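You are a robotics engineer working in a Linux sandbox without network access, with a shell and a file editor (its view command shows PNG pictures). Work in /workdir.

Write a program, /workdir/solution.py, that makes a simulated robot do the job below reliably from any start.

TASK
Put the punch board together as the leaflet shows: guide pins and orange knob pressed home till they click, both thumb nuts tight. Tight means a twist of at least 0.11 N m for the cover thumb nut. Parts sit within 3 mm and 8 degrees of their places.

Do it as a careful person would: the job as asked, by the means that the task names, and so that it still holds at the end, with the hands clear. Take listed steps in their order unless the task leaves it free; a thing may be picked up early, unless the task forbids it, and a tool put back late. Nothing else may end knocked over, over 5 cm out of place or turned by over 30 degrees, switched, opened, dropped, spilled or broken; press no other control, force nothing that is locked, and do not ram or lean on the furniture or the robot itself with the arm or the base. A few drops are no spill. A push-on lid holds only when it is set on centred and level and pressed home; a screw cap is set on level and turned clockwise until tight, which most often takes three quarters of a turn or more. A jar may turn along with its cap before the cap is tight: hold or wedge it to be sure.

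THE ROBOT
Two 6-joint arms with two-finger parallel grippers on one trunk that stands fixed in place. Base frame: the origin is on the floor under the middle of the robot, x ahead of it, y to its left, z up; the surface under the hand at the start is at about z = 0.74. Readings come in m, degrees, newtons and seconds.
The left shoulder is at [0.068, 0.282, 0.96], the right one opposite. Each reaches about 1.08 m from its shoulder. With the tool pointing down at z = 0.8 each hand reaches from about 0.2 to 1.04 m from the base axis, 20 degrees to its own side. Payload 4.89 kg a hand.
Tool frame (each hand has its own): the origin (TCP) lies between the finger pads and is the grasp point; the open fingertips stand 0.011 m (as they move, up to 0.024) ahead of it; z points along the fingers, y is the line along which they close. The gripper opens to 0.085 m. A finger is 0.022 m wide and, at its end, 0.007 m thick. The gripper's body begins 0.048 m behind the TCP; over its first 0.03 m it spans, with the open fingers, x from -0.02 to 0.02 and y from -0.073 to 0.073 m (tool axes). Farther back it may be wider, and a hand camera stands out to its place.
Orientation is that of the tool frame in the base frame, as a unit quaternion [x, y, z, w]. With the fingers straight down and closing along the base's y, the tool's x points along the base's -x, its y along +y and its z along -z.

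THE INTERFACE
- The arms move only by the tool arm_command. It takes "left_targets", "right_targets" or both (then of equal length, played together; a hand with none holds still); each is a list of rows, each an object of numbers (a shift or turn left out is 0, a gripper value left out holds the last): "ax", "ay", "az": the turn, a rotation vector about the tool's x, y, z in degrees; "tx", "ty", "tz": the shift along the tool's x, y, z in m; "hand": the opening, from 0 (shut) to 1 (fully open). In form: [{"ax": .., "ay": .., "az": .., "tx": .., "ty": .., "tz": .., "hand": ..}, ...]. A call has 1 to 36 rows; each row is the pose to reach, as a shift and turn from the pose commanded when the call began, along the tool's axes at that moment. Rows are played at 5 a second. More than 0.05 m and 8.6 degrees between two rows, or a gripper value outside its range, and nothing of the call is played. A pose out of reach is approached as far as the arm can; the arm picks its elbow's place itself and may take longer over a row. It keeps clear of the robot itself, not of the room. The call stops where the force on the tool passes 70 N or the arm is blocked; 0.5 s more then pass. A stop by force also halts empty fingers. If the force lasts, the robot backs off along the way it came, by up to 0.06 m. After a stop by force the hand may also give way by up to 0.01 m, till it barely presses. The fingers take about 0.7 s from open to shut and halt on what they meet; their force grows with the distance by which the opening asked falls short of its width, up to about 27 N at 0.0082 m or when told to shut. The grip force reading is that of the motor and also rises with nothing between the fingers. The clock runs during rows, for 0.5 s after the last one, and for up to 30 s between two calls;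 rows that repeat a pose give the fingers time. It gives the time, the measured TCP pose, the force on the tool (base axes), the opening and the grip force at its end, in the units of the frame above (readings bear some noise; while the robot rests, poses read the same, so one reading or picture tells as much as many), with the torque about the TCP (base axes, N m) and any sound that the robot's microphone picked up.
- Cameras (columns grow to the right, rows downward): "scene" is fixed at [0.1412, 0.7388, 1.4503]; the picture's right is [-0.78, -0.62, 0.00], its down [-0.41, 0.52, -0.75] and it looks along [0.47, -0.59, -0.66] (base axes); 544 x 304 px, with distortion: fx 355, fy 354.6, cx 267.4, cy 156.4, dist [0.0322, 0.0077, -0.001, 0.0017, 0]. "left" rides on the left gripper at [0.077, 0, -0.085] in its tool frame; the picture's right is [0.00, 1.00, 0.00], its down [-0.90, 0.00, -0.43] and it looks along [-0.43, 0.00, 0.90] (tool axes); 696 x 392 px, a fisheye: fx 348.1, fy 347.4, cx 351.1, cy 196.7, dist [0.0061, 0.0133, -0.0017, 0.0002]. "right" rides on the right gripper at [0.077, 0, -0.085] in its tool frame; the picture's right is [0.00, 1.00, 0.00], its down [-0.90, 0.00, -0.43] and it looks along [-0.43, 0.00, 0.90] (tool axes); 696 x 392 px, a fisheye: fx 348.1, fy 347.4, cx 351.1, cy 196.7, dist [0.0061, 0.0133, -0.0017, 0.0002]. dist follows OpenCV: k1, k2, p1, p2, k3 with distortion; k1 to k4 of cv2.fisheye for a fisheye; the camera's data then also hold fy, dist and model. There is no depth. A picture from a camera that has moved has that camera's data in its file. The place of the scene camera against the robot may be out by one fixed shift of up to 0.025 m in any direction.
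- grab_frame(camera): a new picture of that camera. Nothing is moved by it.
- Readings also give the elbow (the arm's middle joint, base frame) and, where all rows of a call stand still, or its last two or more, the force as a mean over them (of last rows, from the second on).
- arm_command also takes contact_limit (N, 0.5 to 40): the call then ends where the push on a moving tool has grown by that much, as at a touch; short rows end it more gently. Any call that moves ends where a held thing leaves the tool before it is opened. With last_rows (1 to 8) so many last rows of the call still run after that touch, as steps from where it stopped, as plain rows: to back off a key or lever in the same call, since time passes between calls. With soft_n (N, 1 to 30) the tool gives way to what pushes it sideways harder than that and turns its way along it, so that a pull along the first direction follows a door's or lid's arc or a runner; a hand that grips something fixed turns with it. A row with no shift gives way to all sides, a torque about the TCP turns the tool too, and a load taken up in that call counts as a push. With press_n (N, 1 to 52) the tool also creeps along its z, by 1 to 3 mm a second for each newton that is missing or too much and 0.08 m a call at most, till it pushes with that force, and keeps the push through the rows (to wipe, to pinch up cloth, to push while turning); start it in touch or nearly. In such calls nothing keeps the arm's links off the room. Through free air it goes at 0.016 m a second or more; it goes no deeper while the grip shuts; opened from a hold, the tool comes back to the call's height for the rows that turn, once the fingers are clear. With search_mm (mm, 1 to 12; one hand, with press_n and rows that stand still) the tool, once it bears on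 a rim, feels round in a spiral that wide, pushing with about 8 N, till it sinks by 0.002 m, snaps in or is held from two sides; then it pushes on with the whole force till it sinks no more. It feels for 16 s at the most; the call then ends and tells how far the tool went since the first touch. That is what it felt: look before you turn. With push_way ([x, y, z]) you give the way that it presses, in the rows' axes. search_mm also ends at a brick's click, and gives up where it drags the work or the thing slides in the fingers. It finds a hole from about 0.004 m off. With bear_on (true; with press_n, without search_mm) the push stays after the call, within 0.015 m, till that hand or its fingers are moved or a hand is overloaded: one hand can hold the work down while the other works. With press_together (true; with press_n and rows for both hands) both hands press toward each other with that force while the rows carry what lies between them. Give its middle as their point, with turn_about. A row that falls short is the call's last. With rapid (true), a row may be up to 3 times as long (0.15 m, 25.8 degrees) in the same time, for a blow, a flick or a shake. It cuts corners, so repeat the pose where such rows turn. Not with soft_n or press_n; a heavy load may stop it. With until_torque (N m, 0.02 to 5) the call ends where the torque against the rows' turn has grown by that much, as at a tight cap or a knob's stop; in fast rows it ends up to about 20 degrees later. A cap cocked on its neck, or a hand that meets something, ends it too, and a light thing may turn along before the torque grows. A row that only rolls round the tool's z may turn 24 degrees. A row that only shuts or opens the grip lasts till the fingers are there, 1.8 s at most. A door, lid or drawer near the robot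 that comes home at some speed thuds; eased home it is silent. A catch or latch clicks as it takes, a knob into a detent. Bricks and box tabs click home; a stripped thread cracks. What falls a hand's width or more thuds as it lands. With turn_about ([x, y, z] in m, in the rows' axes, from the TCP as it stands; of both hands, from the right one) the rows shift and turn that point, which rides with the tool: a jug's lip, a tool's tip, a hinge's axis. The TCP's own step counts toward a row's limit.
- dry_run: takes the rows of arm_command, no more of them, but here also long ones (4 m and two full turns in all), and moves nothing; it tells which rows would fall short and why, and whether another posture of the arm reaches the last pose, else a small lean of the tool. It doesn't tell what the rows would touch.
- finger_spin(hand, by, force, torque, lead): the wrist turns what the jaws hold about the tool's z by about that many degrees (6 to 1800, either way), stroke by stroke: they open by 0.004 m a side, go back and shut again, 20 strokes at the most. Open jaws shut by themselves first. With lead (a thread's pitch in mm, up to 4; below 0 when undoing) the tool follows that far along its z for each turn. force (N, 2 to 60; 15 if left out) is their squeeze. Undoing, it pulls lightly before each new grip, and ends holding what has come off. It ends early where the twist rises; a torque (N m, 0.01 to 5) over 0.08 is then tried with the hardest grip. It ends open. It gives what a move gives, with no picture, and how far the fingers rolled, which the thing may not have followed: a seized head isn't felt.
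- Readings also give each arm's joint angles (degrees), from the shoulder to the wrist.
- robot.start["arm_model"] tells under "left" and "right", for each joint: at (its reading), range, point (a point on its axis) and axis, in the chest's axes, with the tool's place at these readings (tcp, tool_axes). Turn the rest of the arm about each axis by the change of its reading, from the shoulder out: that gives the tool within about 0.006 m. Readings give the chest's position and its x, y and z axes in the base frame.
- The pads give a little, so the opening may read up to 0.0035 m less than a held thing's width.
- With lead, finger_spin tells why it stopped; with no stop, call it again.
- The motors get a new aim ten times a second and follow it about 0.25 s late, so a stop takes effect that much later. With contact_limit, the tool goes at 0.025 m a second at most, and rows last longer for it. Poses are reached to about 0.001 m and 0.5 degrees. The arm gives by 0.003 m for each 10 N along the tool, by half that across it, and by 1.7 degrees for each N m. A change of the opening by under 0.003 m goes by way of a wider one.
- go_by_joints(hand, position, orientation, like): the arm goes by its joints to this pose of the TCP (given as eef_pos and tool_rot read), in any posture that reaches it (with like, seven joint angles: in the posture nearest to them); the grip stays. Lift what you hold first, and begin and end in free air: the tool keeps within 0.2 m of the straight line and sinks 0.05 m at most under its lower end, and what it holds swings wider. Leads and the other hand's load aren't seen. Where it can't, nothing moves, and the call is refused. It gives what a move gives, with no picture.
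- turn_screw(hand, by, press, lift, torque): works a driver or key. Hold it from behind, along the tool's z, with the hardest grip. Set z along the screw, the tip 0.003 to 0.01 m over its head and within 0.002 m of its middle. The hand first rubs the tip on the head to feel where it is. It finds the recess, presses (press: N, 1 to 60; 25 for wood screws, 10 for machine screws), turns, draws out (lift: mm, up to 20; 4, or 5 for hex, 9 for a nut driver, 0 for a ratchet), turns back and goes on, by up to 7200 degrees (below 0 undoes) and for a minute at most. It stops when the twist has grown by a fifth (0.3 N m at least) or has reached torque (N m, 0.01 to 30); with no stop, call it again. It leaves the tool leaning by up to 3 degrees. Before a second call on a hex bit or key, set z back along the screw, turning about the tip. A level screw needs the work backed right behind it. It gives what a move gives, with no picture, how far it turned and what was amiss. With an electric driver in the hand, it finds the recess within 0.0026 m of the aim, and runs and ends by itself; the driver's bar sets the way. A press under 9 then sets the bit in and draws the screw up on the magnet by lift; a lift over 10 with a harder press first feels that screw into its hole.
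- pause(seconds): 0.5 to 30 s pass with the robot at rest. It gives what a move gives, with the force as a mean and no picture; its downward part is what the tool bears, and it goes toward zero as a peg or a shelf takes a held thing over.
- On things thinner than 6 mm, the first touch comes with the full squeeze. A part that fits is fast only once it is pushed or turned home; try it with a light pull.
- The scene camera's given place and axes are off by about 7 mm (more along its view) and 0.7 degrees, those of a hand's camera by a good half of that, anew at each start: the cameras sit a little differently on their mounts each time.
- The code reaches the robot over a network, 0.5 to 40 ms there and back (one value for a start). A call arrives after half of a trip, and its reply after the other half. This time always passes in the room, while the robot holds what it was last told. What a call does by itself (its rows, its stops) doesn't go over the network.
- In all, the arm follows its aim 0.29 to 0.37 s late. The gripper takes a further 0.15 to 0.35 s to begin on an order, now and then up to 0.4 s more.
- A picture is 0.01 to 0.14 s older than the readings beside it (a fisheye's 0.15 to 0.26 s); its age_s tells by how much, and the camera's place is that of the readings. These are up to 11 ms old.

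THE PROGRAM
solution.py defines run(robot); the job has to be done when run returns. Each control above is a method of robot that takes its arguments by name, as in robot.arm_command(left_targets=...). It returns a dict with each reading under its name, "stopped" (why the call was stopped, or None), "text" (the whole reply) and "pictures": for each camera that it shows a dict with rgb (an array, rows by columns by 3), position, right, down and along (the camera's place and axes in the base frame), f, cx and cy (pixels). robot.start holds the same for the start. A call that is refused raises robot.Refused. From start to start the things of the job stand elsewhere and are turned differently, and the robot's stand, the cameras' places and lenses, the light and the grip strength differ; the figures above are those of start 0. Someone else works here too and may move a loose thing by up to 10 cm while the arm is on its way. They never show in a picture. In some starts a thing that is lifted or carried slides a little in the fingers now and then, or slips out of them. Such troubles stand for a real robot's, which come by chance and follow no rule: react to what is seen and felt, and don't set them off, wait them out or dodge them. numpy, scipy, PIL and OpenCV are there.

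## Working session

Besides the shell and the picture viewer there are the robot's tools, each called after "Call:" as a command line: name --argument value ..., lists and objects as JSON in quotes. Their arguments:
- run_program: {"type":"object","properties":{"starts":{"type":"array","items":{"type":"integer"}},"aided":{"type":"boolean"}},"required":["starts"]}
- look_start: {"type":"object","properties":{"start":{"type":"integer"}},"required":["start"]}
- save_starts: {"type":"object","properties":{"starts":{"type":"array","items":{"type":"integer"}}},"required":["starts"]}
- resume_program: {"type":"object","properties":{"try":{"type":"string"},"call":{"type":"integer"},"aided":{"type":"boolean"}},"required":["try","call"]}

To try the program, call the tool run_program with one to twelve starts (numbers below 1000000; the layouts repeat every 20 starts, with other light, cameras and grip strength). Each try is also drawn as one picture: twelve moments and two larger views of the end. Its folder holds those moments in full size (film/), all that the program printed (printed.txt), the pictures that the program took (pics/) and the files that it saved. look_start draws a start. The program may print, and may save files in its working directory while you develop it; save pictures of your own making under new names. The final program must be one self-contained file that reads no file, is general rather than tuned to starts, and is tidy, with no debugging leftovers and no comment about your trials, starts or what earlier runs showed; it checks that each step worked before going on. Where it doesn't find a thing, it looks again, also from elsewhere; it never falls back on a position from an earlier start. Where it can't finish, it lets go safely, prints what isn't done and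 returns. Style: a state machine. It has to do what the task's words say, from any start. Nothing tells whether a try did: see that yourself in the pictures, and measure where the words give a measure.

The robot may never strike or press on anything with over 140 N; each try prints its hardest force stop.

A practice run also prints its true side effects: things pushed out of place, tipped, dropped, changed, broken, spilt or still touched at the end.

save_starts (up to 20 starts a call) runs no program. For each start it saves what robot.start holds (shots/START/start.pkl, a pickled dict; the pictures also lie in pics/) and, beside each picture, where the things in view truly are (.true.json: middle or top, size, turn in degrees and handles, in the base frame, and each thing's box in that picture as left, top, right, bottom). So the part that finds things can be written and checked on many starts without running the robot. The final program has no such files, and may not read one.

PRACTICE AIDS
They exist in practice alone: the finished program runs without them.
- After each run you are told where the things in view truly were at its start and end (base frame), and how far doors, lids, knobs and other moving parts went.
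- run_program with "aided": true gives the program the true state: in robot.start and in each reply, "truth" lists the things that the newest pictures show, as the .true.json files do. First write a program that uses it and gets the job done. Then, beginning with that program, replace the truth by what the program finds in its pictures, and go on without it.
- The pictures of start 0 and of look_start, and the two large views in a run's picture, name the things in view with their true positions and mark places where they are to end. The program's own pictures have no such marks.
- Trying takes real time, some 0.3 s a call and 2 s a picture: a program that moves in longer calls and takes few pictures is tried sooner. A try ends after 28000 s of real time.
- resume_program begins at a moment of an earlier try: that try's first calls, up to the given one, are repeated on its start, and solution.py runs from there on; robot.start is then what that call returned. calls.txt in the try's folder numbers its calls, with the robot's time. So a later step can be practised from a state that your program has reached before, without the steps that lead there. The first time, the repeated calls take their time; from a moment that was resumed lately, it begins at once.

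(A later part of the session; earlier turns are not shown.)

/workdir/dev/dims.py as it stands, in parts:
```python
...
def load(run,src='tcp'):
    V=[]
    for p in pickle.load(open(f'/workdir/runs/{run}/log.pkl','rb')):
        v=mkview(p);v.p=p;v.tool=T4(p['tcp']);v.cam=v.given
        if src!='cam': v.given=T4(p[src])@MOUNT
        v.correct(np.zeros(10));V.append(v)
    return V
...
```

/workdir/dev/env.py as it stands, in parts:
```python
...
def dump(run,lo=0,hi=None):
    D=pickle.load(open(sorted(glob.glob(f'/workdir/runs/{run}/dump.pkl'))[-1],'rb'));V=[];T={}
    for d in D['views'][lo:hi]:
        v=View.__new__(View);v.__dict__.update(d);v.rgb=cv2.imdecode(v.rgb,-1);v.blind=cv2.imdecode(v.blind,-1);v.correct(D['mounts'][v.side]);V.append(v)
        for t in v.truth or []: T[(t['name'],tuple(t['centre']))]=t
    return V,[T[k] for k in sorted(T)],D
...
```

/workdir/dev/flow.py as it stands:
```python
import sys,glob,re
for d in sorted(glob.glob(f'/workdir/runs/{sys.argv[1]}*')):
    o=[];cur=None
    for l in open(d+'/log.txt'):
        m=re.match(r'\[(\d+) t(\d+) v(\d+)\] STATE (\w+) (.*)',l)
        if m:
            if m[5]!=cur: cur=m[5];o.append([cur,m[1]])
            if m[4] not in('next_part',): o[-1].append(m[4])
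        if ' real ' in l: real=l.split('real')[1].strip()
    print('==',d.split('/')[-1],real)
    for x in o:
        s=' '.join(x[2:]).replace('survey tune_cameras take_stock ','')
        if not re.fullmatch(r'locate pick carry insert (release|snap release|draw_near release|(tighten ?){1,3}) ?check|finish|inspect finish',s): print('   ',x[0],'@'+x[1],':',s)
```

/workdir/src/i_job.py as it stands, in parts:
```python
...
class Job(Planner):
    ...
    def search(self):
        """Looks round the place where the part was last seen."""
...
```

```bash
cd /workdir && ls runs | tail -30; ls runs/013_start41; ls runs/013_start41/film | head -20; python3 dev/flow.py 013; du -sh runs; df -h . | tail -1
```

```text
006_start5
006_start7
006_start8
007_start0
008_start0
009_start23
009_start24
009_start26
009_start29
009_start30
009_start31
009_start32
009_start34
009_start35
009_start36
009_start38
009_start39
010_start31
010_start36
010_start40
011_start31
012_start31
013_start41
013_start43
013_start45
013_start46
013_start48
013_start49
013_start51
013_start53
calls.txt
dump.pkl
film
film.png
log.txt
pics
printed.txt
replies.txt
solution.py
00_0s.png
01_43s.png
02_90s.png
03_162s.png
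04_231s.png
05_328s.png
06_503s.png
07_705s.png
08_924s.png
09_1113s.png
10_1327s.png
11_1502s.png
== 013_start41 2262.13 cpu 108.90
    left guide pin @96 : locate pick carry recover search locate pick carry insert snap release check
    notch punch @228 : locate pick carry insert carry insert carry insert put_aside lay_down locate pick carry insert carry insert carry insert put_aside lay_down locate pick carry insert release check
    orange knob @488 : locate pick carry recover search locate pick carry insert snap release check
== 013_start43 719.42 cpu 85.17
    left guide pin @96 : locate pick carry insert snap release check locate search locate pick locate pick locate search locate pick locate pick locate pick locate pick locate pick locate search locate search locate pick locate pick
== 013_start45 1870.61 cpu 346.98
    die block @0 : locate pick lay_down locate pick carry insert release check
    left spring @174 : locate pick carry recover search locate survey take_stock locate pick carry insert carry carry insert carry insert put_aside lay_down locate search locate survey take_stock locate pick carry insert release check
    right spring @369 : locate survey take_stock survey take_stock survey take_stock survey take_stock locate search locate search locate search locate search locate survey
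== 013_start46 1342.68 cpu 256.69
    die block @0 : locate pick locate search locate pick carry insert release check
    left spring @173 : locate pick carry insert carry insert release check
    notch punch @237 : locate pick carry recover search locate search locate survey take_stock survey take_stock survey take_stock survey take_stock survey
== 013_start48 1628.27 cpu 175.92
    right guide pin @127 : locate pick carry insert snap release check locate pick carry insert snap release check locate pick locate pick locate pick locate pick lay_down locate pick carry insert snap release check
    left spring @263 : locate pick lay_down locate search locate pick locate pick locate pick locate pick carry insert carry insert carry insert put_aside lay_down locate pick locate pick locate pick carry insert release check locate search locate survey take_stock locate pick carry
== 013_start49 1422.27 cpu 102.89
    notch punch @208 : locate pick carry insert carry insert release check locate pick carry insert put_aside lay_down locate search locate pick carry insert carry insert carry insert put_aside lay_down locate pick carry insert carry insert carry insert
== 013_start51 1953.58 cpu 96.75
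== 013_start53 723.60 cpu 80.66
    left guide pin @96 : locate pick carry put_aside lay_down locate search locate pick carry insert snap release check locate pick locate pick locate pick locate pick locate pick locate pick locate pick locate pick
1.8G	runs
/dev/vda        252G  3.2G   78G   4% /
```

View /workdir/start0/pics/000_scene.png

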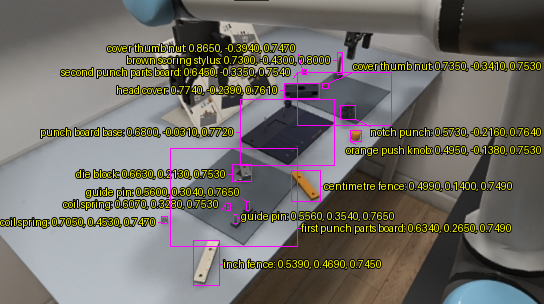

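View /workdir/runs/013_start51/film.png

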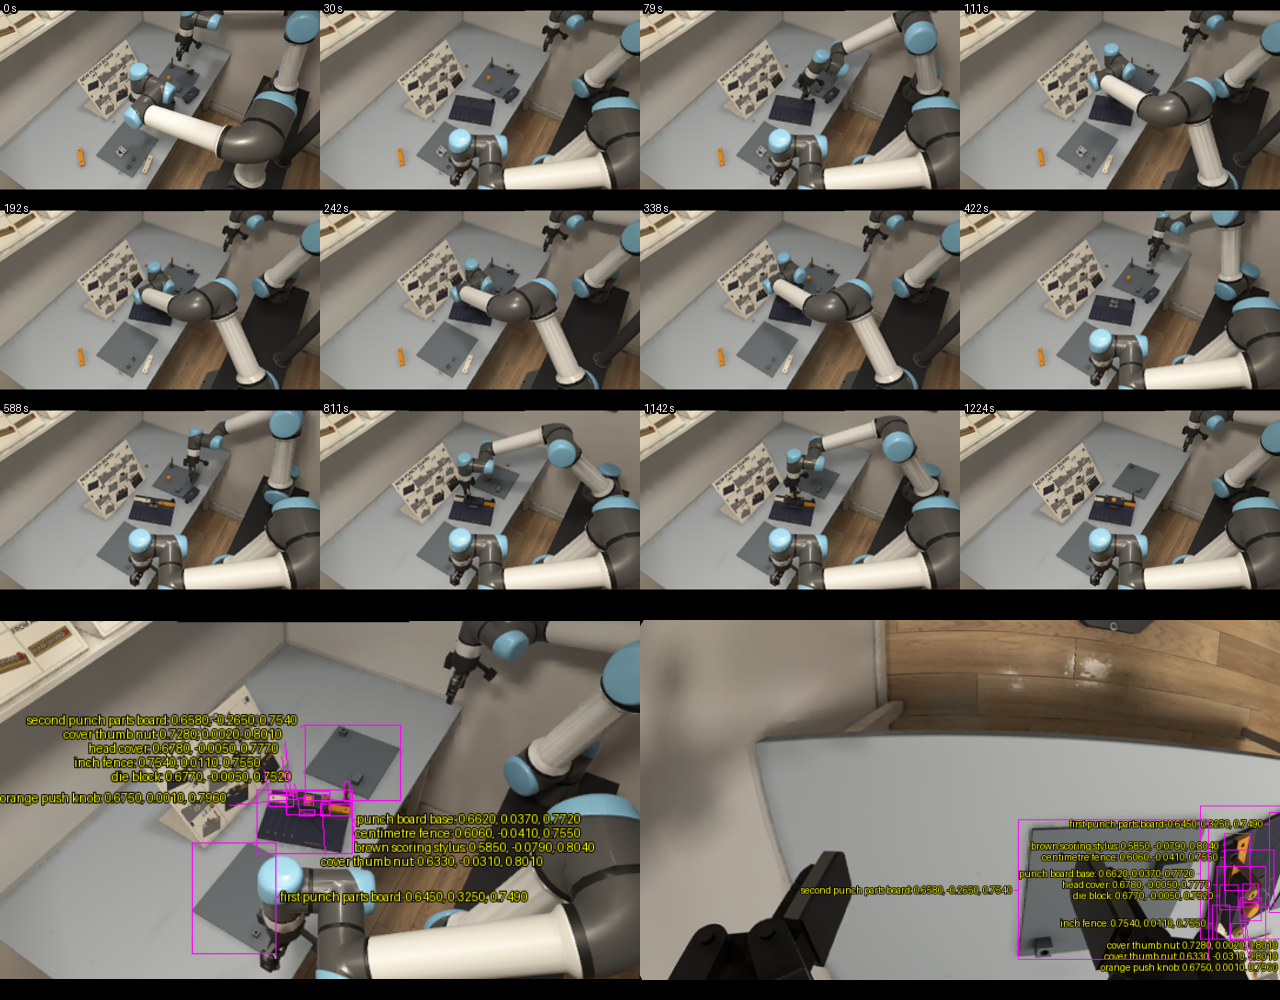

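```bash
cd /workdir && grep -v "   rec \|   stand\|^.*found " runs/013_start51/log.txt | cut -c1-230 | sed -n 1,150p
```

```text
[0 t0 v0] STATE survey die block
[38 t52 v18] STATE tune_cameras die block
[38 t52 v18] leaflet (851.0 38.8 745.0 | -92.5 0.0 60.0) 0.38
[38 t52 v18] leaflet (850.7 41.6 745.0 | -92.7 0.0 60.0) 0.38
[38 t52 v18] leaflet (855.7 139.6 745.0 | -93.0 0.0 60.0) 0.32
[54 t89 v26] right 12 (662.8 36.9 739.9 | -160.5 -0.0 0.0) [ 0.72  1.33  5.04 -0.02 -0.29 -0.45  0.1  -1.42  0.21  0.08] 0.79
[71 t126 v34] left 12 (662.8 37.0 739.8 | -160.5 0.0 0.0) [-1.83 -2.34 -2.78 -0.07 -0.11 -0.07  0.02  0.   -1.   -0.1 ] 0.87
[71 t126 v34] STATE take_stock die block
[71 t126 v34] board with the pins (645.2 324.9 740.0 | -90.0 -0.0 -0.0) 0.76
[71 t126 v34] board with the stylus (657.6 -264.8 740.0 | -87.7 -0.0 -0.0) 0.68
[71 t126 v34] STATE locate die block
[75 t164 v36]    settled (659.1 370.1 746.0 | 167.9 -0.0 0.0) 0.77
[75 t164 v36] located (659.1 370.1 746.0 | 167.9 -0.0 0.0) [659.08 370.07 753.4 ] TRUE [659. 370. 753.] tilt 0 z [0.746, 0.761]
[75 t164 v36] STATE pick die block
[75 t164 v36] plan True 1.05 left hold (0.0 11.0 30.7 | -0.0 0.0 180.0) pick (656.8 359.3 776.7 | 167.9 -0.0 -180.0) put (681.2 -14.8 775.1 | -160.5 0.0 -180.0) 40 0
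[78 t169 v37] hover (659.6 369.9 745.6 | 168.1 0.5 -0.1) 0.85 (np.float64(0.6427577983475328), np.float64(0.5430448325965512))
[79 t171 v37] down (0.3 -0.3 -0.2 | 0.1 -0.0 0.2) [ 0.6 -0.4 -0.1]
[80 t173 v37] gripped 26.10 [-0.23 -0.12 -0.02]
[81 t173 v38] inhand [-0.78  0.11  0.79] [-0.05 -0.57  0.05] 0.82
[83 t176 v38] STATE carry die block
[86 t183 v39] slide False [ 0.22 -0.02 -0.38] [-0.18  0.37 -0.06] 0.73 w 26.10 expect [678.    -4.49 823.64] TRUE [678.  -5. 824.] tilt 0 z [0.816, 0.831]
[86 t183 v39] base (663.0 37.0 739.8 | -160.5 -0.0 0.0) 0.82
[86 t183 v39] STATE insert die block
[88 t190 v39] home 0.65 [0.46 0.32] [ 0.2  0.3 -1.5]
[88 t190 v39] STATE release die block
[91 t195 v39] STATE check die block
[95 t202 v41] base (662.9 37.1 739.8 | -160.4 0.0 0.0) 0.84
[95 t202 v41]    seat die block (-0.5 44.0 4.5 | -0.1 -0.2 0.2) 0.90 0.48 0.25 False TRUE [678.  -4. 752.] tilt 0 z [0.745, 0.76]
[95 t202 v41]    host die block (-0.5 43.9 4.6 | 0.0 -0.0 0.0) 0.90 TRUE [678.  -4. 752.] tilt 0 z [0.745, 0.76]
[95 t202 v41]    host die block (-0.5 43.9 4.6 | 0.0 -0.0 0.0) 0.90 TRUE [678.  -4. 752.] tilt 0 z [0.745, 0.76]
[95 t202 v41]    host die block (-0.5 43.9 4.6 | 0.0 -0.0 0.0) 0.90 TRUE [678.  -4. 752.] tilt 0 z [0.745, 0.76]
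[95 t202 v41]    host die block (-0.5 43.9 4.6 | 0.0 -0.0 0.0) 0.90 TRUE [678.  -4. 752.] tilt 0 z [0.745, 0.76]
[95 t202 v41]    host die block (-0.5 43.9 4.6 | 0.0 -0.0 0.0) 0.90 TRUE [678.  -4. 752.] tilt 0 z [0.745, 0.76]
[95 t202 v41] STATE next_part die block
[95 t202 v41] STATE locate left guide pin
[99 t208 v43]    settled (574.9 369.9 746.0 | -170.2 0.0 0.0) 0.71
[99 t208 v43] located (575.2 369.6 745.3 | -90.0 -0.8 0.1) [575.11 369.82 764.02] TRUE [575. 370. 765.] tilt 0 z [0.746, 0.784]
[99 t208 v43] STATE pick left guide pin
[99 t208 v43] plan True 0.60 left hold (0.0 -0.0 41.3 | -0.0 0.0 180.0) pick (575.1 370.1 786.6 | -170.2 0.0 -179.2) put (694.0 -10.1 790.9 | 169.8 0.0 -180.0) 20 0
[102 t214 v44] hover (576.1 370.0 745.3 | -90.1 -0.5 -0.2) 0.54 (np.float64(1.0370725836131232), np.float64(0.4213341862589205))
[103 t217 v44] down (-0.1 -0.1 -0.3 | 0.0 0.1 0.0) [ 0.2  0.3 -0.2]
[104 t219 v44] gripped 6.00 [-0.15  0.2  -0.15]
[105 t219 v45] inhand [-0.1  -0.03 -0.89] [-0.02  0.97  0.  ] 0.46
[107 t222 v45] STATE carry left guide pin
[110 t229 v46] slide False [-0.23  0.02 -0.35] [ 0.01 -2.64 -0.  ] 0.57 w 6.00 expect [694.46  -9.71 834.52] TRUE [694. -10. 835.] tilt 0 z [0.816, 0.854]
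[110 t229 v46] base (663.3 37.1 739.8 | -160.5 0.0 0.0) 0.85
[110 t229 v46] STATE insert left guide pin
[112 t236 v46] home 5.75 [ 0.15 -0.29] [-0.4  0.2  0. ]
[112 t236 v46] STATE snap left guide pin
[113 t239 v46]    pressed 12 [694.4 -10.7 790.5] [-2.4   1.1   8.83] True
[115 t242 v46] snap -0.25 [ 0.05 -0.69] [ 0.36  0.22 -1.39] True
[115 t242 v46] STATE release left guide pin
[118 t247 v46] STATE check left guide pin
[122 t252 v48] base (663.0 36.9 739.8 | -160.4 0.0 0.0) 0.86
[122 t252 v48]    seat left guide pin (-13.4 55.3 9.6 | 0.0 -1.0 -0.6) 0.69 0.46 1.12 True TRUE [694. -11. 769.] tilt 1 z [0.75, 0.788]
[122 t252 v48]    host die block (-0.5 44.5 4.6 | 0.0 -0.0 -0.0) 0.88 TRUE [678.  -5. 752.] tilt 0 z [0.745, 0.76]
[122 t252 v48]    host die block (-0.5 44.5 4.6 | 0.0 -0.0 -0.0) 0.88 TRUE [678.  -5. 752.] tilt 0 z [0.745, 0.76]
[122 t252 v48]    host die block (-0.5 44.5 4.6 | 0.0 -0.0 -0.0) 0.88 TRUE [678.  -5. 752.] tilt 0 z [0.745, 0.76]
[122 t252 v48]    host die block (-0.5 44.5 4.6 | 0.0 -0.0 -0.0) 0.88 TRUE [678.  -5. 752.] tilt 0 z [0.745, 0.76]
[122 t252 v48] STATE next_part left guide pin
[122 t252 v48] STATE locate right guide pin
[126 t259 v50]    settled (575.5 420.1 746.0 | -135.4 0.0 0.0) 0.79
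[126 t259 v50] located (575.5 420.1 746.0 | -135.4 0.0 0.0) [575.47 420.05 764.75] TRUE [576. 420. 765.] tilt 0 z [0.746, 0.784]
[126 t259 v50] STATE pick right guide pin
[126 t259 v50] plan True 0.55 left hold (0.0 -0.0 41.3 | -0.0 0.0 180.0) pick (575.5 420.1 787.3 | -171.6 0.0 -180.0) put (669.8 -19.6 790.9 | -174.5 0.0 -180.0) 20 0
[129 t265 v51] hover (576.3 420.1 746.1 | -135.4 -0.1 -0.2) 0.50 (np.float64(0.7960759059418835), np.float64(0.24894270716000066))
[130 t268 v51] down (-0.1 0.5 0.4 | 0.1 0.1 0.1) [-0.4 -0.6 -0.3]
[131 t270 v51] gripped 6.00 [-0.05  0.04 -0.04]
[132 t270 v52] inhand [-0.26 -0.02 -0.47] [-0.02 -0.13 -0.  ] 0.48
[134 t274 v52] STATE carry right guide pin
[137 t281 v53] slide False [-0.23 -0.02 -0.35] [-0.01 -2.35 -0.  ] 0.56 w 6.00 expect [669.47 -19.39 834.45] TRUE [669. -19. 835.] tilt 0 z [0.816, 0.854]
[137 t281 v53] base (663.0 37.1 739.8 | -160.4 0.0 0.0) 0.84
[137 t281 v53] STATE insert right guide pin
[139 t287 v53] home 6.09 [0.27 0.02] [ 0.  -0.2 -0.5]
[139 t287 v53] STATE snap right guide pin
[140 t290 v53]    pressed 12 [669.9 -19.5 790.6] [-2.88  1.47  8.77] True
[142 t293 v53] snap 0.89 [ 0.17 -0.08] [ 0.02  0.11 -0.86] True
[142 t293 v53] STATE release right guide pin
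[145 t298 v53] STATE check right guide pin
[149 t304 v55] base (663.1 36.8 739.8 | -160.4 0.0 0.0) 0.85
[149 t304 v55]    seat right guide pin (12.7 55.6 9.9 | 0.0 0.1 0.5) 0.83 0.27 0.50 True TRUE [670. -20. 769.] tilt 0 z [0.75, 0.788]
[149 t304 v55]    host die block (-0.5 44.6 4.6 | -0.0 -0.0 0.0) 0.86 TRUE [678.  -5. 752.] tilt 0 z [0.745, 0.76]
[149 t304 v55]    host die block (-0.5 44.6 4.6 | -0.0 -0.0 0.0) 0.86 TRUE [678.  -5. 752.] tilt 0 z [0.745, 0.76]
[149 t304 v55]    host die block (-0.5 44.6 4.6 | -0.0 -0.0 0.0) 0.86 TRUE [678.  -5. 752.] tilt 0 z [0.745, 0.76]
[149 t304 v55] STATE next_part right guide pin
[149 t304 v55] STATE locate left spring
[153 t312 v57]    settled (594.9 464.9 739.7 | -121.3 0.0 0.0) 0.45
[153 t312 v57] located (596.1 463.8 736.8 | -1.9 -9.3 -5.2) [595.04 464.46 743.58] TRUE [593. 466. 747.] tilt 0 z [0.74, 0.754]
[153 t312 v57] STATE pick left spring
[153 t312 v57] plan True 2.53 left hold (-3.3 0.0 33.3 | -0.0 -9.0 180.0) pick (594.1 466.9 770.1 | 178.3 0.2 -174.7) put (697.7 -10.8 792.6 | -176.1 -9.0 -180.0) 25.60 0
[156 t317 v58] hover (596.0 464.1 736.8 | -1.9 -9.2 -5.2) 0.49 (np.float64(0.2912362068905937), np.float64(0.09115777342599339))
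[157 t319 v58] down (-0.8 -0.0 -0.1 | -0.2 0.2 -0.0) [ 0.  -0.3 -0.5]
[158 t321 v58] gripped 12.60 [0.03 0.17 0.51]
[159 t321 v59] inhand [-0.44 -0.16 -0.92] [ 0.05 -1.92 -0.  ] 0.57
[161 t325 v59] STATE carry left spring
[164 t332 v60] slide False [-0.64  0.14  0.75] [-0.07 -3.09 -0.  ] 0.59 w 12.60 expect [694.32 -11.03 821.93] TRUE [693. -11. 826.] tilt 9 z [0.818, 0.834]
[164 t332 v60] base (662.9 37.3 739.8 | -160.5 0.0 0.0) 0.85
[164 t332 v60] STATE insert left spring
[166 t338 v60] home 25.54 [ 0.26 -0.36] [ 0.5 -0.6 -0.1]
[167 t338 v61] slide True [-3.22  0.34  2.72] [ -0.22 -15.05  -0.04] 0.68 w 12.60 expect [694.45 -10.98 791.75] TRUE [693. -11. 795.] tilt 9 z [0.787, 0.804]
[168 t350 v61]    pressed 7 [699.9 -12.2 790.5] [0.03 0.41 5.44] False
[169 t352 v61] searched -1.33 [-3.03 -2.05] [-0.03  0.15  0.06]
[169 t352 v61] STATE release left spring
[172 t357 v61] STATE check left spring
[176 t363 v63] base (662.9 36.9 739.8 | -160.4 0.0 -0.0) 0.79
[176 t363 v63]    seat left spring (-13.4 56.7 19.4 | -0.0 -0.3 0.5) 0.67 1.19 0.59 False TRUE [695. -12. 767.] tilt 0 z [0.76, 0.774]
[176 t363 v63]    host die block (-0.4 44.5 4.6 | -0.0 -0.0 0.0) 0.83 TRUE [678.  -5. 752.] tilt 0 z [0.745, 0.76]
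[176 t363 v63]    host die block (-0.4 44.5 4.6 | -0.0 -0.0 0.0) 0.83 TRUE [678.  -5. 752.] tilt 0 z [0.745, 0.76]
[176 t363 v63] STATE next_part left spring
[176 t363 v63] STATE locate right spring
[180 t369 v65]    settled (814.1 231.0 739.7 | -158.4 0.0 0.0) 0.61
[180 t369 v65] located (814.1 231.0 739.7 | -158.4 0.0 0.0) [814.15 231.02 746.6 ] TRUE [814. 231. 747.] tilt 0 z [0.74, 0.754]
[180 t369 v65] STATE pick right spring
[180 t369 v65] plan True 1.33 left hold (-0.0 0.0 26.3 | -0.0 0.0 180.0) pick (814.1 231.0 765.9 | 177.1 0.0 -180.0) put (669.6 -19.7 785.6 | -170.2 0.0 180.0) 25.60 0
[183 t377 v66] hover (814.5 231.2 739.7 | -158.4 1.1 0.2) 0.54 (np.float64(0.32799862855304096), np.float64(1.120922061482788))
[184 t379 v66] down (0.0 -0.1 0.3 | 0.2 0.1 0.1) [-0.6 -0.1  0.2]
[185 t381 v66] gripped 11.90 [-0.04 -0.17 -0.03]
[186 t381 v67] inhand [-0.54 -0.1   0.19] [-0.06 -1.03 -0.  ] 0.62
[188 t384 v67] STATE carry right spring
[191 t393 v68] slide True [-1.11  0.04  1.69] [ 0.   -2.39 -0.  ] 0.64 w 11.90 expect [669.33 -20.2  821.6 ] TRUE [669. -20. 822.] tilt 0 z [0.815, 0.829]
[191 t393 v68] base (662.9 36.8 739.8 | -160.4 0.0 -0.0) 0.83
[191 t393 v68] STATE insert right spring
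[194 t403 v68] home -1.24 [ 0.5  -0.29] [-0.1  0.2  3. ]
[194 t403 v68] STATE release right spring
[197 t408 v68] STATE check right spring
[201 t414 v70] base (663.0 37.0 739.8 | -160.4 0.0 -0.0) 0.85
[201 t414 v70]    seat right spring (13.3 55.7 19.4 | -0.0 0.0 0.4) 0.66 0.73 0.43 False TRUE [669. -20. 767.] tilt 0 z [0.76, 0.774]
[201 t414 v70]    host die block (-0.4 44.6 4.6 | 0.2 -0.0 0.0) 0.89 TRUE [678.  -5. 752.] tilt 0 z [0.745, 0.76]
[201 t414 v70] STATE next_part right spring
[201 t414 v70] STATE locate notch punch
[206 t425 v72]    settled (597.8 -374.6 738.1 | -111.1 -0.0 -36.3) 0.62
[206 t425 v72] located (597.8 -374.6 738.1 | -111.1 -0.0 -36.3) [ 601.27 -375.98  757.34] TRUE [ 602. -376.  757.] tilt 36 z [0.731, 0.783]
[206 t425 v72] STATE pick notch punch
[206 t425 v72] plan True 1.97 right hold (-0.0 -5.0 38.5 | -90.0 15.0 -180.0) pick (615.3 -381.4 772.1 | 158.9 -21.3 -180.0) put (680.4 -10.5 792.7 | 109.7 15.0 180.0) 58 0
[209 t430 v73] hover (597.8 -374.6 737.8 | -111.2 0.0 -36.8) 0.75 (np.float64(0.3238719444582808), np.float64(0.4713972418059375))
[210 t434 v73] down (0.4 -0.4 -0.4 | -0.0 0.1 -0.2) [0.  1.3 0.4]
[211 t436 v73] gripped 44.00 [0.13 0.1  0.07]
[212 t436 v74] inhand [-0.39 -0.06  0.73] [-0.05  0.4  -0.03] 0.72
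[214 t440 v74] STATE carry notch punch
[217 t447 v75] slide False [-0.03 -0.01 -0.01] [-0.07  0.11  0.04] 0.75 w 44.00 expect [679.07  -7.38 832.94] TRUE [679.  -8. 833.] tilt 0 z [0.815, 0.851]
[217 t447 v75] base (662.9 37.0 739.8 | -160.4 0.0 -0.0) 0.80
[217 t447 v75] STATE insert notch punch
[220 t455 v75] home 1.50 [-0.28  0.41] [-0.2  0.2  0.6]
[220 t455 v75] STATE release notch punch
[223 t460 v75] STATE check notch punch
[227 t468 v77] base (662.9 36.8 739.8 | -160.5 0.0 -0.0) 0.81
[227 t468 v77]    seat notch punch (0.1 56.3 15.0 | -0.3 -1.0 2.2) 0.64 1.08 2.41 False TRUE [679.  -7. 773.] tilt 2 z [0.754, 0.791]
[227 t468 v77]    host notch punch (0.0 56.3 14.9 | -0.2 -1.1 2.2) 0.64 TRUE [679.  -7. 773.] tilt 2 z [0.754, 0.791]
[227 t468 v77] STATE next_part notch punch
[227 t468 v77] STATE locate inch fence
```

```bash
cd /workdir && cat > dev/hist.py <<'E'
"""hist.py RUN key : the truth of matching things whenever it changes"""
import sys,pickle,numpy as np
D=pickle.load(open(f'/workdir/runs/{sys.argv[1]}/dump.pkl','rb'));keys=sys.argv[2].split(',')
lo,hi=(int(sys.argv[3]),int(sys.argv[4])) if len(sys.argv)>3 else (0,9999)
seen=[]
S=D['snaps']
for n,v in enumerate(D['views']):
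    new=[]
    for t in v['truth'] or []:
        if any(k in t['name'] for k in keys):
            c=np.r_[np.array(t['centre'])*1000,t['tilt']]
            if not any(t['name']==m and np.abs(c-s).max()<1.5 for m,s in seen[-12:]): new.append(t);seen.append((t['name'],c))
    p=[s['part'] for s in S if s['v']<=n][-1]
    if new and lo<=n<=hi: print(n,'t%.0f'%v['t'],v['state'],p,'; '.join('%s %s y%d t%d'%(t['name'].split()[-1],[round(1000*c) for c in t['centre']],t['yaw'],t['tilt']) for t in new))
E
python3 dev/hist.py 013_start41 guide 40 90; echo; python3 dev/hist.py 013_start49 guide 40 82; echo; python3 dev/hist.py 013_start45 spring 50 200
```

```text
45 t239 search 1 pin [795, 83, 769] y-144 t0
54 t277 carry 1 pin [821, -1, 836] y-167 t0
55 t298 check 1 pin [820, 0, 769] y-165 t0
61 t330 carry 2 pin [827, -25, 835] y-160 t0
62 t349 check 2 pin [828, -26, 769] y-160 t1
84 t512 carry 5 pin [826, -26, 769] y-156 t3; pin [819, -1, 769] y-162 t4
88 t553 lay_down 5 pin [821, -1, 769] y-159 t3
90 t575 locate 5 pin [828, -27, 769] y-151 t3

45 t233 carry 1 pin [795, -44, 835] y-153 t0
46 t254 check 1 pin [794, -44, 769] y-153 t0
52 t284 carry 2 pin [796, -69, 834] y-154 t0
53 t305 check 2 pin [797, -70, 769] y-154 t0
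67 t406 check 4 pin [797, -71, 769] y-154 t4
77 t470 carry 5 pin [796, -44, 769] y-153 t4
78 t478 insert 5 pin [795, -45, 769] y-152 t2
79 t507 check 5 pin [795, -70, 769] y-124 t7; pin [794, -44, 769] y-125 t7

65 t401 search 3 spring [735, 322, 7] y-91 t0
91 t513 pick 3 spring [867, 346, 747] y41 t1
92 t523 carry 3 spring [671, 130, 829] y83 t34
93 t530 insert 3 spring [673, 129, 789] y83 t34
94 t550 carry 3 spring [673, 129, 831] y87 t16
95 t554 carry 3 spring [674, 129, 841] y85 t29
96 t562 insert 3 spring [673, 130, 796] y85 t29
97 t572 carry 3 spring [671, 130, 841] y83 t37
98 t580 insert 3 spring [672, 129, 796] y85 t26
99 t590 lay_down 3 spring [648, -72, 818] y73 t1
100 t610 locate 3 spring [639, -59, 746] y38 t90
129 t744 carry 3 spring [670, 131, 823] y75 t179
130 t752 insert 3 spring [671, 131, 775] y75 t179
131 t760 check 3 spring [735, 322, 7] y-91 t0; spring [670, 131, 767] y80 t180
```

```bash
cd /workdir && tail -12 runs/013_start48/log.txt | cut -c1-260; tail -4 runs/013_start48/replies.txt | cut -c1-700; tail -4 runs/013_start48/calls.txt | cut -c1-300; grep -c "aim lost" runs/013*/log.txt
```

```text
[468 t981 v154] STATE locate left spring
[473 t1022 v156]    rec left spring (642.7 343.6 740.2 | -0.9 2.6 -4.3) 0.60 [ 0.03  0.04 -0.87] []
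[473 t1022 v156]    settled (643.0 343.7 739.7 | 148.2 0.0 0.0) 0.53
[473 t1022 v156] located (643.0 343.7 739.7 | 148.2 0.0 0.0) [643.02 343.73 746.6 ] TRUE [643. 344. 747.] tilt 0 z [0.74, 0.754]
[473 t1022 v156] STATE pick left spring
[473 t1022 v156] plan True 1.29 left hold (0.0 -0.0 26.2 | -0.0 0.0 180.0) pick (643.0 343.7 765.9 | -173.2 -0.0 -180.0) put (787.9 -47.6 785.7 | 171.6 -0.0 180.0) 25.60 0
[476 t1031 v157] hover (643.1 344.1 739.6 | 148.2 0.3 -0.1) 0.48 (np.float64(0.3597601402073248), np.float64(0.34537919869668693))
[477 t1033 v157] down (0.2 1.4 -1.0 | -0.2 0.1 -0.2) [-0.3  0.   0.1]
[478 t1035 v157] gripped 11.60 [ 0.07 -0.03 -0.05]
[479 t1035 v158] inhand [-2.03  0.09  0.2 ] [-0.05 -7.07 -0.  ] 0.56
[483 t1041 v158] STATE carry left spring
[483 t1041 v158] real 1628.27 cpu 175.92
#480 t: 1036.5 | left_eef_pos: [0.6443, 0.344, 0.7824] | left_tool_rot: [-0.056, 0.998, 0.002, -0.023] | left_force: [-0.1, 0.0, -0.2] | left_moment: [0.0, 0.0, -0.01] | left_width: 0.0116 | left_grip_force: 30.2
#481 t: 1037.9 | left_eef_pos: [0.6461, 0.3437, 0.7973] | left_tool_rot: [-0.056, 0.996, 0.011, -0.064] | left_force: [-0.3, -0.4, 0.3] | left_moment: [-0.01, 0.0, 0.02] | left_width: 0.0116 | left_grip_force: 30.9
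#482 t: 1039.3 | left_eef_pos: [0.6475, 0.3438, 0.8091] | left_tool_rot: [-0.053, 0.991, 0.027, -0.123] | left_force: [0.2, 0.6, -0.8] | left_moment: [0.03, 0.0, 0.01] | left_width: 0.0116 | left_grip_force: 30.5
#483 t: 1040.7 | left_eef_pos: [0.6487, 0.3437, 0.8148] | left_tool_rot: [-0.06, 0.981, 0.056, -0.173] | left_force: [0.3, 0.0, -0.5] | left_moment: [0.04, -0.01, -0.02] | left_width: 0.0116 | left_grip_force: 30.5
480 1036.5 s arm_command
481 1037.9 s arm_command
482 1039.3 s arm_command
483 1040.7 s arm_command
runs/013_start41/log.txt:0
runs/013_start43/log.txt:0
runs/013_start45/log.txt:2
runs/013_start46/log.txt:1
runs/013_start48/log.txt:3
runs/013_start49/log.txt:1
runs/013_start51/log.txt:0
runs/013_start53/log.txt:1
```

```bash
cd /workdir && grep -B1 "aim lost" runs/013*/log.txt | cut -c6-200; python3 - <<'E'
import pickle
s=pickle.load(open('/workdir/shots/8/start.pkl','rb'))
m=s['arm_model']['left']
for k,v in m.items(): print(k,v)
E
python3 - <<'E'
import re,numpy as np
from scipy.spatial.transform import Rotation as R
for l in open('/workdir/runs/013_start48/replies.txt'):
    n=int(l.split()[0][1:])
    if n>=425 and 'left_eef' in l:
        p=eval(re.search(r'eef_pos: (\[.*?\])',l)[1]);q=eval(re.search(r'tool_rot: (\[.*?\])',l)[1]);M=R.from_quat(q).as_matrix()
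        print(n,np.round(np.array(p)*1000),M[:,2].round(2),M[:,0].round(2),l.split('grip_force')[1][8:150].strip())
E
```

```text
013_start45/log.txt-[445 t898 v169] STATE survey right spring
013_start45/log.txt:[465 t959 v178]    aim lost [15.24  9.95 -5.46  0.23 -0.23  0.11]

013_start45/log.txt-[566 t1162 v227] STATE search right spring
013_start45/log.txt:[573 t1172 v230]    aim lost [-2.71  4.26 -3.32 -0.18 -0.09  0.09]

013_start46/log.txt-[392 t765 v153] STATE survey notch punch
013_start46/log.txt:[398 t807 v155]    aim lost [ 7.42  0.05 -0.08 -0.   -0.1   0.  ]

013_start48/log.txt-[234 t494 v78] STATE locate right guide pin
013_start48/log.txt:[236 t503 v78]    aim lost [-2.79 -1.94  1.73  0.32  0.3   0.12]

013_start48/log.txt-[278 t591 v90] slide True [-4.64 -0.01  8.75] [  0.02 -12.6   -0.02] 0.71 w 11.30 expect [ 639.76 -144.77  801.5 ] TRUE [ 640. -145.  801.] tilt 91 z [0.793, 0.81]
013_start48/log.txt:[279 t593 v90]    aim lost [ 6.31  0.52 -5.35  0.12 -3.25 -0.13]
013_start48/log.txt:[280 t596 v90]    aim lost [ 9.68  1.   -8.44  0.5  -2.51  0.14]

013_start49/log.txt-[208 t415 v71] STATE locate notch punch
013_start49/log.txt:[212 t427 v72]    aim lost [ 1.72  3.54  0.73 -0.02  0.1  -0.07]

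013_start53/log.txt-[159 t331 v60]    pressed 15 [877.   29.3 786.4] [ 2.   -1.77 12.07] False
013_start53/log.txt:[161 t334 v60]    aim lost [ 3.41 -0.15  3.61  0.01  0.43 -0.12]
at [0.93, 3.34, 0.0, 100.46, 103.82, 89.98, 0.97]
range [[-170.0, 170.0], [-95.0, 112.0], [0.0, 0.0], [2.0, 164.0], [-66.0, 273.0], [-170.0, 170.0], [-175.0, 175.0]]
point [[0.06, 0.42, 0.0], [0.0578, 0.282, 0.0], [0.0578, 0.282, 0.0], [0.0847, 0.4126, 0.4243], [0.4653, 0.4064, 0.3308], [0.4632, 0.2794, 0.3308], [0.5632, 0.2778, 0.2308]]
axis [[0.0, 0.0, -1.0], [0.0162, 0.9999, 0.0], [0.0, 0.0, 0.0], [0.0162, 0.9999, 0.0], [-0.0162, -0.9999, 0.0], [0.9999, -0.0162, 0.0003], [-0.0003, 0.0003, 1.0]]
slides [False, False, False, False, False, False, False]
tcp [0.5633, 0.2777, 0.0888]
tool_axes [[-1.0, -0.0006, -0.0003], [-0.0006, 1.0, -0.0003], [0.0003, -0.0003, -1.0]]
432 [612. 490. 933.] [-0.34 -0.   -0.94] [-0.94 -0.    0.34] 
434 [761. 490. 934.] [-0.26 -0.   -0.97] [-0.97 -0.    0.26] 
436 [884. 491. 935.] [ 0.17  0.   -0.99] [-0.99 -0.   -0.17] 
438 [884. 280. 936.] [ 0.17  0.   -0.98] [-0.98  0.01 -0.17] 
440 [760. 279. 936.] [-0.26  0.   -0.97] [-0.97  0.    0.26] 
442 [609. 279. 934.] [-0.34  0.   -0.94] [-0.94  0.    0.34] 
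444 [612.  80. 936.] [-0.34  0.   -0.94] [-0.94  0.    0.34] 
446 [762.  80. 936.] [-0.26  0.   -0.97] [-0.97  0.    0.26] 
448 [884.  78. 934.] [ 0.17 -0.   -0.99] [-0.99  0.   -0.17] 
450 [430. 480. 978.] [ 0.  0. -1.] [-1.  0. -0.] 
470 [615. 316. 828.] [ 0.36  0.09 -0.93] [-0.22  0.97  0.  ] 
472 [680. 329. 828.] [-0.36 -0.08 -0.93] [-0.22  0.98  0.  ] 
474 [644. 345. 813.] [-0.  0. -1.] [-0.99 -0.12 -0.  ] 
475 [643. 344. 786.] [-0.  0. -1.] [-0.99 -0.12 -0.  ] 
477 [643. 345. 767.] [-0.  0. -1.] [-0.99 -0.12  0.  ] 
478 [643. 345. 767.] [-0.  0. -1.] [-0.99 -0.12  0.  ] 
480 [644. 344. 782.] [-0.05  0.   -1.  ] [-0.99 -0.11  0.05] 
481 [646. 344. 797.] [-0.13  0.01 -0.99] [-0.99 -0.11  0.13] 
482 [648. 344. 809.] [-0.25  0.04 -0.97] [-0.96 -0.11  0.24] 
483 [649. 344. 815.] [-0.35  0.09 -0.93] [-0.93 -0.14  0.33] 
```

View /workdir/runs/013_start48/film.png

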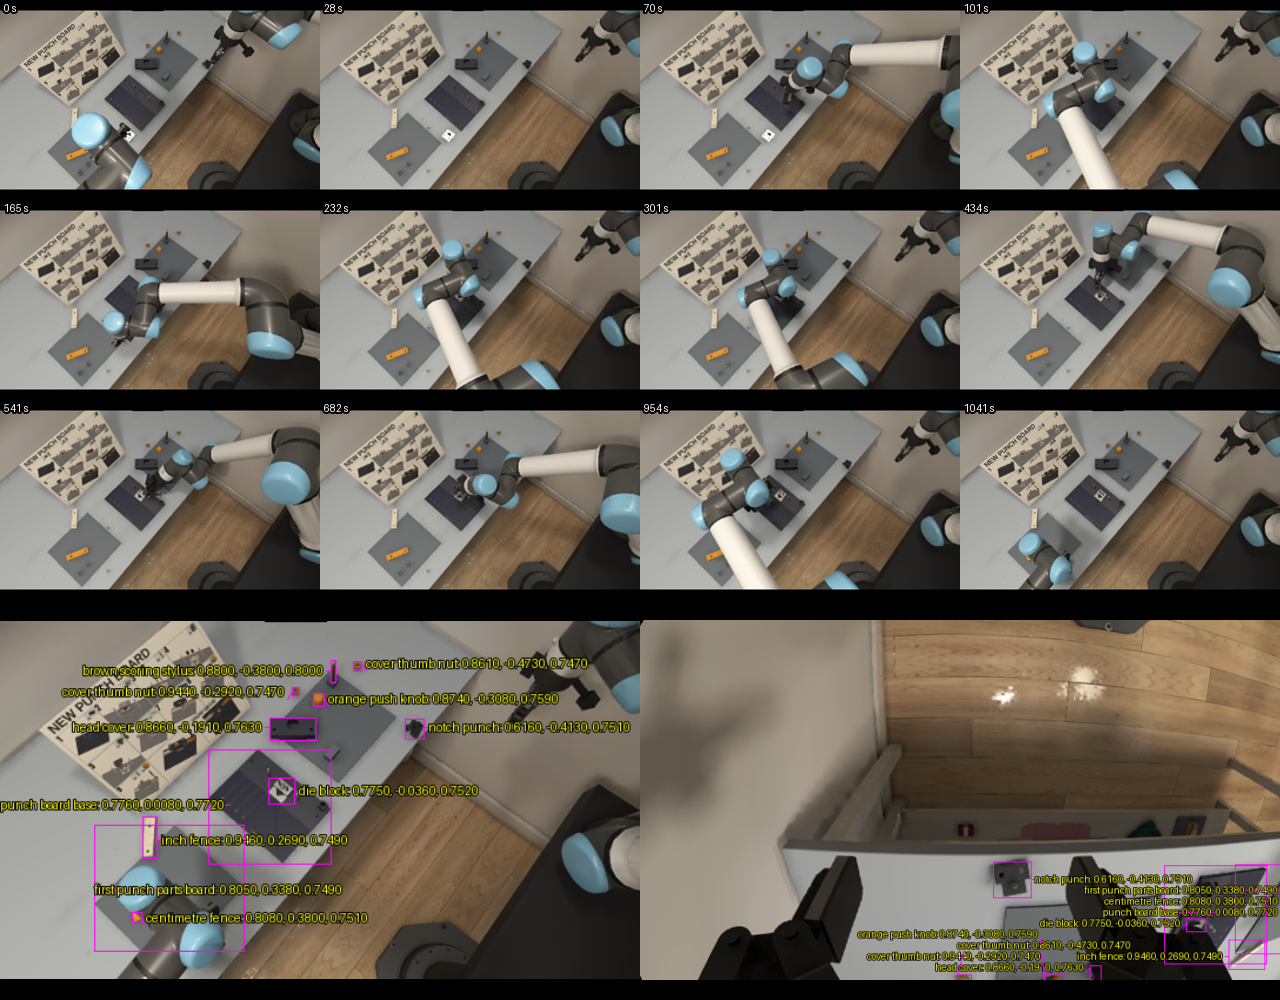

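```bash
cd /workdir && awk -F'[][ ]' '$2>=222 && $2<=345' runs/013_start41/log.txt | grep -v "STATE\|base (\|   rec\|settled\|down (\|hover\|gripped" | cut -c1-200 | uniq; echo; awk -F'[][ ]' '$2>=160 && $2<=250' runs/013_start49/log.txt | grep -v "STATE\|base (\|   rec\|settled\|down (\|hover\|gripped" | cut -c1-200 | uniq
```

```text
[228 t447 v78]    seat right spring (12.1 55.2 19.4 | 0.2 0.2 0.0) 0.55 1.08 0.20 False TRUE [827. -24. 767.] tilt 0 z [0.76, 0.774]
[228 t447 v78]    host die block (-0.3 44.1 4.6 | 0.3 0.0 -0.0) 0.90 TRUE [813. -16. 752.] tilt 0 z [0.745, 0.76]
[233 t458 v80] located (644.7 -249.7 731.2 | 87.8 0.3 -36.8) [ 640.84 -249.43  750.45] TRUE [ 641. -249.  751.] tilt 36 z [0.725, 0.777]
[233 t458 v80] plan True 2.18 left hold (-0.0 -5.7 39.5 | -90.0 15.0 -180.0) pick (625.7 -248.8 766.3 | -2.1 -21.8 179.7) put (818.4 -14.8 793.9 | -163.8 15.0 180.0) 58 0
[240 t477 v82] inhand [-0.25 -0.16  0.61] [0.25 0.08 0.12] 0.77
[245 t489 v83] slide True [0.21 0.03 0.41] [-0.05 -2.27 -0.01] 0.77 w 44.00 expect [816.44 -15.24 833.26] TRUE [817. -15. 833.] tilt 2 z [0.814, 0.852]
[247 t495 v83] home 14.65 [ 0.89 -0.31] [ 0.2 -0.9  0.7]
[248 t495 v84] slide False [ 0.05  0.02 -0.07] [0.02 0.04 0.04] 0.78 w 44.00 expect [816.87 -15.82 786.83] TRUE [817. -16. 787.] tilt 0 z [0.769, 0.805]
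[249 t503 v84]    pressed 7 [817.1 -15.2 795.1] [-0.05  0.31  4.5 ] False
[250 t505 v84] searched 3.35 [-2.61 -0.71] [ 0.17  0.48 -1.67]
[254 t512 v85] slide False [ 0.   -0.01 -0.03] [ 0.01  0.09 -0.02] 0.76 w 44.00 expect [816.13 -15.64 833.31] TRUE [817. -16. 833.] tilt 0 z [0.815, 0.851]
[256 t517 v85] home 14.75 [0.17 0.08] [ 0.1 -0.5  0.4]
[257 t517 v86] slide False [-0.01  0.02  0.02] [-0.03 -0.07  0.01] 0.77 w 44.00 expect [815.82 -15.06 786.94] TRUE [816. -15. 787.] tilt 0 z [0.769, 0.805]
[258 t525 v86]    pressed 7 [818.5 -16.8 794.9] [-0.27  0.34  4.19] False
[259 t526 v86] searched 3.35 [-0.43 -2.82] [ 0.    0.17 -1.49]
[263 t534 v87] slide False [-0.   -0.01 -0.02] [-0.02  0.08  0.  ] 0.76 w 44.00 expect [815.77 -15.02 834.03] TRUE [816. -15. 834.] tilt 0 z [0.816, 0.852]
[265 t539 v87] home 14.85 [0.08 0.07] [0.4 0.  1.6]
[266 t539 v88] slide False [-0.02  0.02  0.02] [-0.05 -0.02 -0.  ] 0.79 w 44.00 expect [816.07 -15.42 787.03] TRUE [816. -15. 787.] tilt 0 z [0.769, 0.805]
[267 t544 v88]    pressed 7 [819.9 -15.9 795. ] [-0.47  0.11  3.31] False
[268 t545 v88] searched 3.45 [ 0.48 -1.63] [ 0.17  0.18 -1.58]
[271 t553 v89] slide False [-0.1  -0.02  0.19] [-0.02  0.04  0.07] 0.82 w 44.00 expect [ 635.18 -159.55  805.55] TRUE [ 635. -159.  805.] tilt 37 z [0.779, 0.831]
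[273 t558 v89] laid [-0.05 -0.09 -0.24] [-1.2 -0.1  0.3]
[281 t575 v91] located (631.9 -161.9 732.1 | -62.3 -0.0 -36.3) [ 635.16 -160.18  751.34] TRUE [ 635. -160.  751.] tilt 36 z [0.725, 0.777]
[281 t575 v91] plan True 1.74 right hold (-0.0 -5.0 38.5 | -90.0 15.0 -180.0) pick (648.5 -153.2 766.1 | -152.3 -21.3 -180.0) put (819.3 -14.4 793.0 | -163.9 15.0 180.0) 58 0
[287 t587 v93] inhand [-0.2   0.19  0.63] [-0.04  0.44  0.09] 0.69
[292 t596 v94] slide False [ 0.07  0.03 -0.04] [-0.06 -0.45 -0.06] 0.77 w 44.10 expect [815.62 -15.47 833.86] TRUE [816. -15. 834.] tilt 0 z [0.816, 0.852]
[294 t601 v94] home 15.07 [0.02 0.49] [ 0.5 -0.3  0.5]
[295 t601 v95] slide False [ 0.09  0.03 -0.03] [-0.06 -0.75 -0.05] 0.80 w 44.10 expect [815.82 -14.87 787.26] TRUE [816. -15. 787.] tilt 0 z [0.769, 0.805]
[296 t609 v95]    pressed 7 [820.  -16.9 794.5] [-0.69  0.08  4.3 ] False
[297 t610 v95] searched 3.57 [ 1.12 -2.41] [-0.03  0.38 -1.25]
[301 t618 v96] slide False [ 0.12  0.03 -0.12] [-0.02 -0.36 -0.07] 0.78 w 44.10 expect [816.12 -15.23 833.25] TRUE [817. -15. 833.] tilt 0 z [0.815, 0.851]
[303 t623 v96] home 14.87 [0.52 1.03] [ 0.1 -1.   1. ]
[304 t623 v97] slide False [ 0.09  0.03 -0.05] [-0.07 -0.6  -0.08] 0.81 w 44.10 expect [816.32 -14.13 787.05] TRUE [817. -14. 787.] tilt 0 z [0.769, 0.805]
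[305 t634 v97]    pressed 7 [821.6 -13.2 799.2] [-0.35 -0.32  4.86] False
[306 t635 v97] searched 8.37 [3.12 0.73] [-0.93 -0.02 -1.33]
[310 t642 v98] slide False [ 0.1   0.03 -0.1 ] [-0.02 -0.34 -0.07] 0.79 w 44.10 expect [815.41 -15.06 833.84] TRUE [816. -15. 834.] tilt 0 z [0.815, 0.852]
[312 t648 v98] home 14.67 [-0.13  0.19] [ 0.4 -0.1  0. ]
[313 t648 v99] slide False [0.03 0.03 0.02] [ 0.01 -0.64 -0.05] 0.82 w 44.10 expect [815.72 -15.23 786.85] TRUE [816. -15. 787.] tilt 0 z [0.769, 0.805]
[314 t654 v99]    pressed 7 [818.7 -12.7 794.4] [-0.3  -0.64  3.8 ] False
[315 t656 v99] searched 3.07 [-0.43  1.59] [ 0.   -0.07 -1.43]
[318 t661 v100] slide False [ 0.09  0.03 -0.16] [-0.04 -0.11 -0.02] 0.84 w 44.10 expect [ 634.88 -159.63  805.96] TRUE [ 635. -160.  805.] tilt 36 z [0.779, 0.831]
[320 t666 v100] laid [ 0.31 -0.    2.77] [ 0.8 -0.2  0. ]
[327 t677 v102] located (631.9 -159.5 731.3 | -92.7 0.0 -36.8) [ 635.81 -159.67  750.52] TRUE [ 636. -160.  751.] tilt 36 z [0.725, 0.777]
[327 t677 v102] plan True 1.75 right hold (-0.0 -5.6 39.3 | -90.0 15.0 -180.0) pick (651.0 -160.4 766.1 | 177.3 -21.8 180.0) put (818.6 -14.6 793.8 | -163.7 15.0 180.0) 58 0
[333 t688 v104] inhand [0.05 0.15 0.11] [-0.03 -0.4  -0.09] 0.77
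[338 t697 v105] slide False [ 0.12  0.02 -0.05] [ 0.   -0.58 -0.04] 0.76 w 43.90 expect [815.8  -16.07 834.45] TRUE [816. -16. 834.] tilt 1 z [0.816, 0.853]
[341 t705 v105] home 0.68 [0.52 0.14] [-0.4  0.8  1. ]

[164 t328 v59] inhand [ 0.52 -0.22  0.2 ] [0.02 3.16 0.  ] 0.52
[169 t339 v60] slide False [-0.02  0.1   0.01] [-0.01  0.79 -0.  ] 0.55 w 11.90 expect [793.93 -44.28 822.  ] TRUE [795. -46. 823.] tilt 0 z [0.816, 0.83]
[172 t348 v60] home -0.26 [-0.27  0.52] [-0.3  0.2  1.2]
[179 t359 v62]    seat left spring (-11.7 56.3 19.6 | 0.1 -0.6 0.4) 0.65 0.98 0.72 False TRUE [796. -45. 767.] tilt 0 z [0.76, 0.774]
[179 t359 v62]    host die block (0.5 44.6 4.6 | 0.1 0.0 0.0) 0.88 TRUE [785. -58. 752.] tilt 0 z [0.745, 0.76]
[183 t365 v64] located (523.5 127.7 739.7 | -54.3 -0.0 0.0) [523.53 127.66 746.6 ] TRUE [523. 127. 747.] tilt 0 z [0.74, 0.754]
[183 t365 v64] plan True 1.38 left hold (-0.0 0.0 26.2 | -0.0 0.0 180.0) pick (523.5 127.7 765.9 | 157.3 0.0 180.0) put (796.9 -70.3 785.7 | 111.0 0.0 180.0) 25.60 0
[189 t378 v66] inhand [-0.64  0.01 -0.66] [ 0.02 -3.49  0.  ] 0.40
[194 t388 v67] slide False [-0.42 -0.07 -0.47] [-0.04 -1.08 -0.  ] 0.63 w 11.30 expect [797.53 -70.39 822.8 ] TRUE [798. -72. 823.] tilt 0 z [0.816, 0.83]
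[197 t398 v67] home 0.05 [-0.09  0.19] [0.8 0.7 0.5]
[204 t408 v69]    seat right spring (13.9 55.8 22.0 | 0.1 -0.1 0.0) 0.57 2.51 0.13 False TRUE [798. -72. 767.] tilt 0 z [0.76, 0.774]
[208 t415 v71]    seat right spring (14.5 55.8 20.0 | 0.1 -0.4 0.7) 0.57 1.08 0.80 False TRUE [798. -72. 767.] tilt 0 z [0.76, 0.774]
[208 t415 v71]    host die block (0.7 44.7 4.6 | 0.1 0.0 -0.0) 0.82 TRUE [785. -58. 752.] tilt 0 z [0.745, 0.76]
[212 t427 v72]    aim lost [ 1.72  3.54  0.73 -0.02  0.1  -0.07]
[213 t427 v73] located (960.7 -439.5 731.3 | -146.4 -0.0 -36.8) [ 962.85 -442.72  750.5 ] TRUE [ 963. -443.  751.] tilt 36 z [0.725, 0.777]
[213 t427 v73] plan True 3.01 right hold (-0.0 -9.6 38.1 | -90.0 38.0 -180.0) pick (969.1 -452.0 767.5 | 123.6 1.2 -180.0) put (786.4 -58.2 792.4 | -175.4 38.0 180.0) 58 0
[219 t438 v75] inhand [-0.57  0.14  0.23] [-0.21 -0.46 -0.  ] 0.70
[224 t451 v76] slide False [-0.04  0.03  0.15] [ 0.04 -0.07  0.14] 0.73 w 43.90 expect [787.73 -58.19 833.68] TRUE [788. -58. 834.] tilt 1 z [0.815, 0.852]
[226 t456 v76] home 14.58 [0.15 0.49] [ 0.   0.  -0.3]
[227 t456 v77] slide False [-0.07  0.03  0.19] [-0.13  0.02  0.12] 0.74 w 43.90 expect [787.82 -57.63 786.68] TRUE [788. -58. 787.] tilt 1 z [0.768, 0.805]
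[228 t462 v77]    pressed 7 [789.7 -57.5 798.3] [-0.73 -0.3   4.46] False
[229 t463 v77] searched 8.28 [2.15 0.39] [-0.71  0.18 -1.48]
[233 t470 v78] slide False [-0.03  0.03  0.14] [ 0.12 -0.05  0.22] 0.73 w 43.90 expect [788.82 -57.39 833.68] TRUE [789. -57. 834.] tilt 1 z [0.815, 0.852]
[236 t478 v78] home 3.68 [-0.33 -0.24] [ 0.   0.5 -0.9]
[237 t478 v79] slide False [-0.04  0.01  0.07] [-0.03 -0.1   0.07] 0.66 w 43.90 expect [787.32 -58.39 775.78] TRUE [788. -58. 776.] tilt 1 z [0.758, 0.794]
[238 t496 v79]    pressed 7 [784.7 -57.6 792.9] [ 0.54 -0.03  5.45] False
[240 t499 v79] searched 0.48 [-3.33  2.06] [ 2.23 -2.13 -0.21]
[247 t510 v81]    seat notch punch (1.2 57.1 20.7 | -0.6 -1.4 1.4) 0.27 6.44 1.97 False TRUE [786. -57. 772.] tilt 8 z [0.752, 0.793]
```

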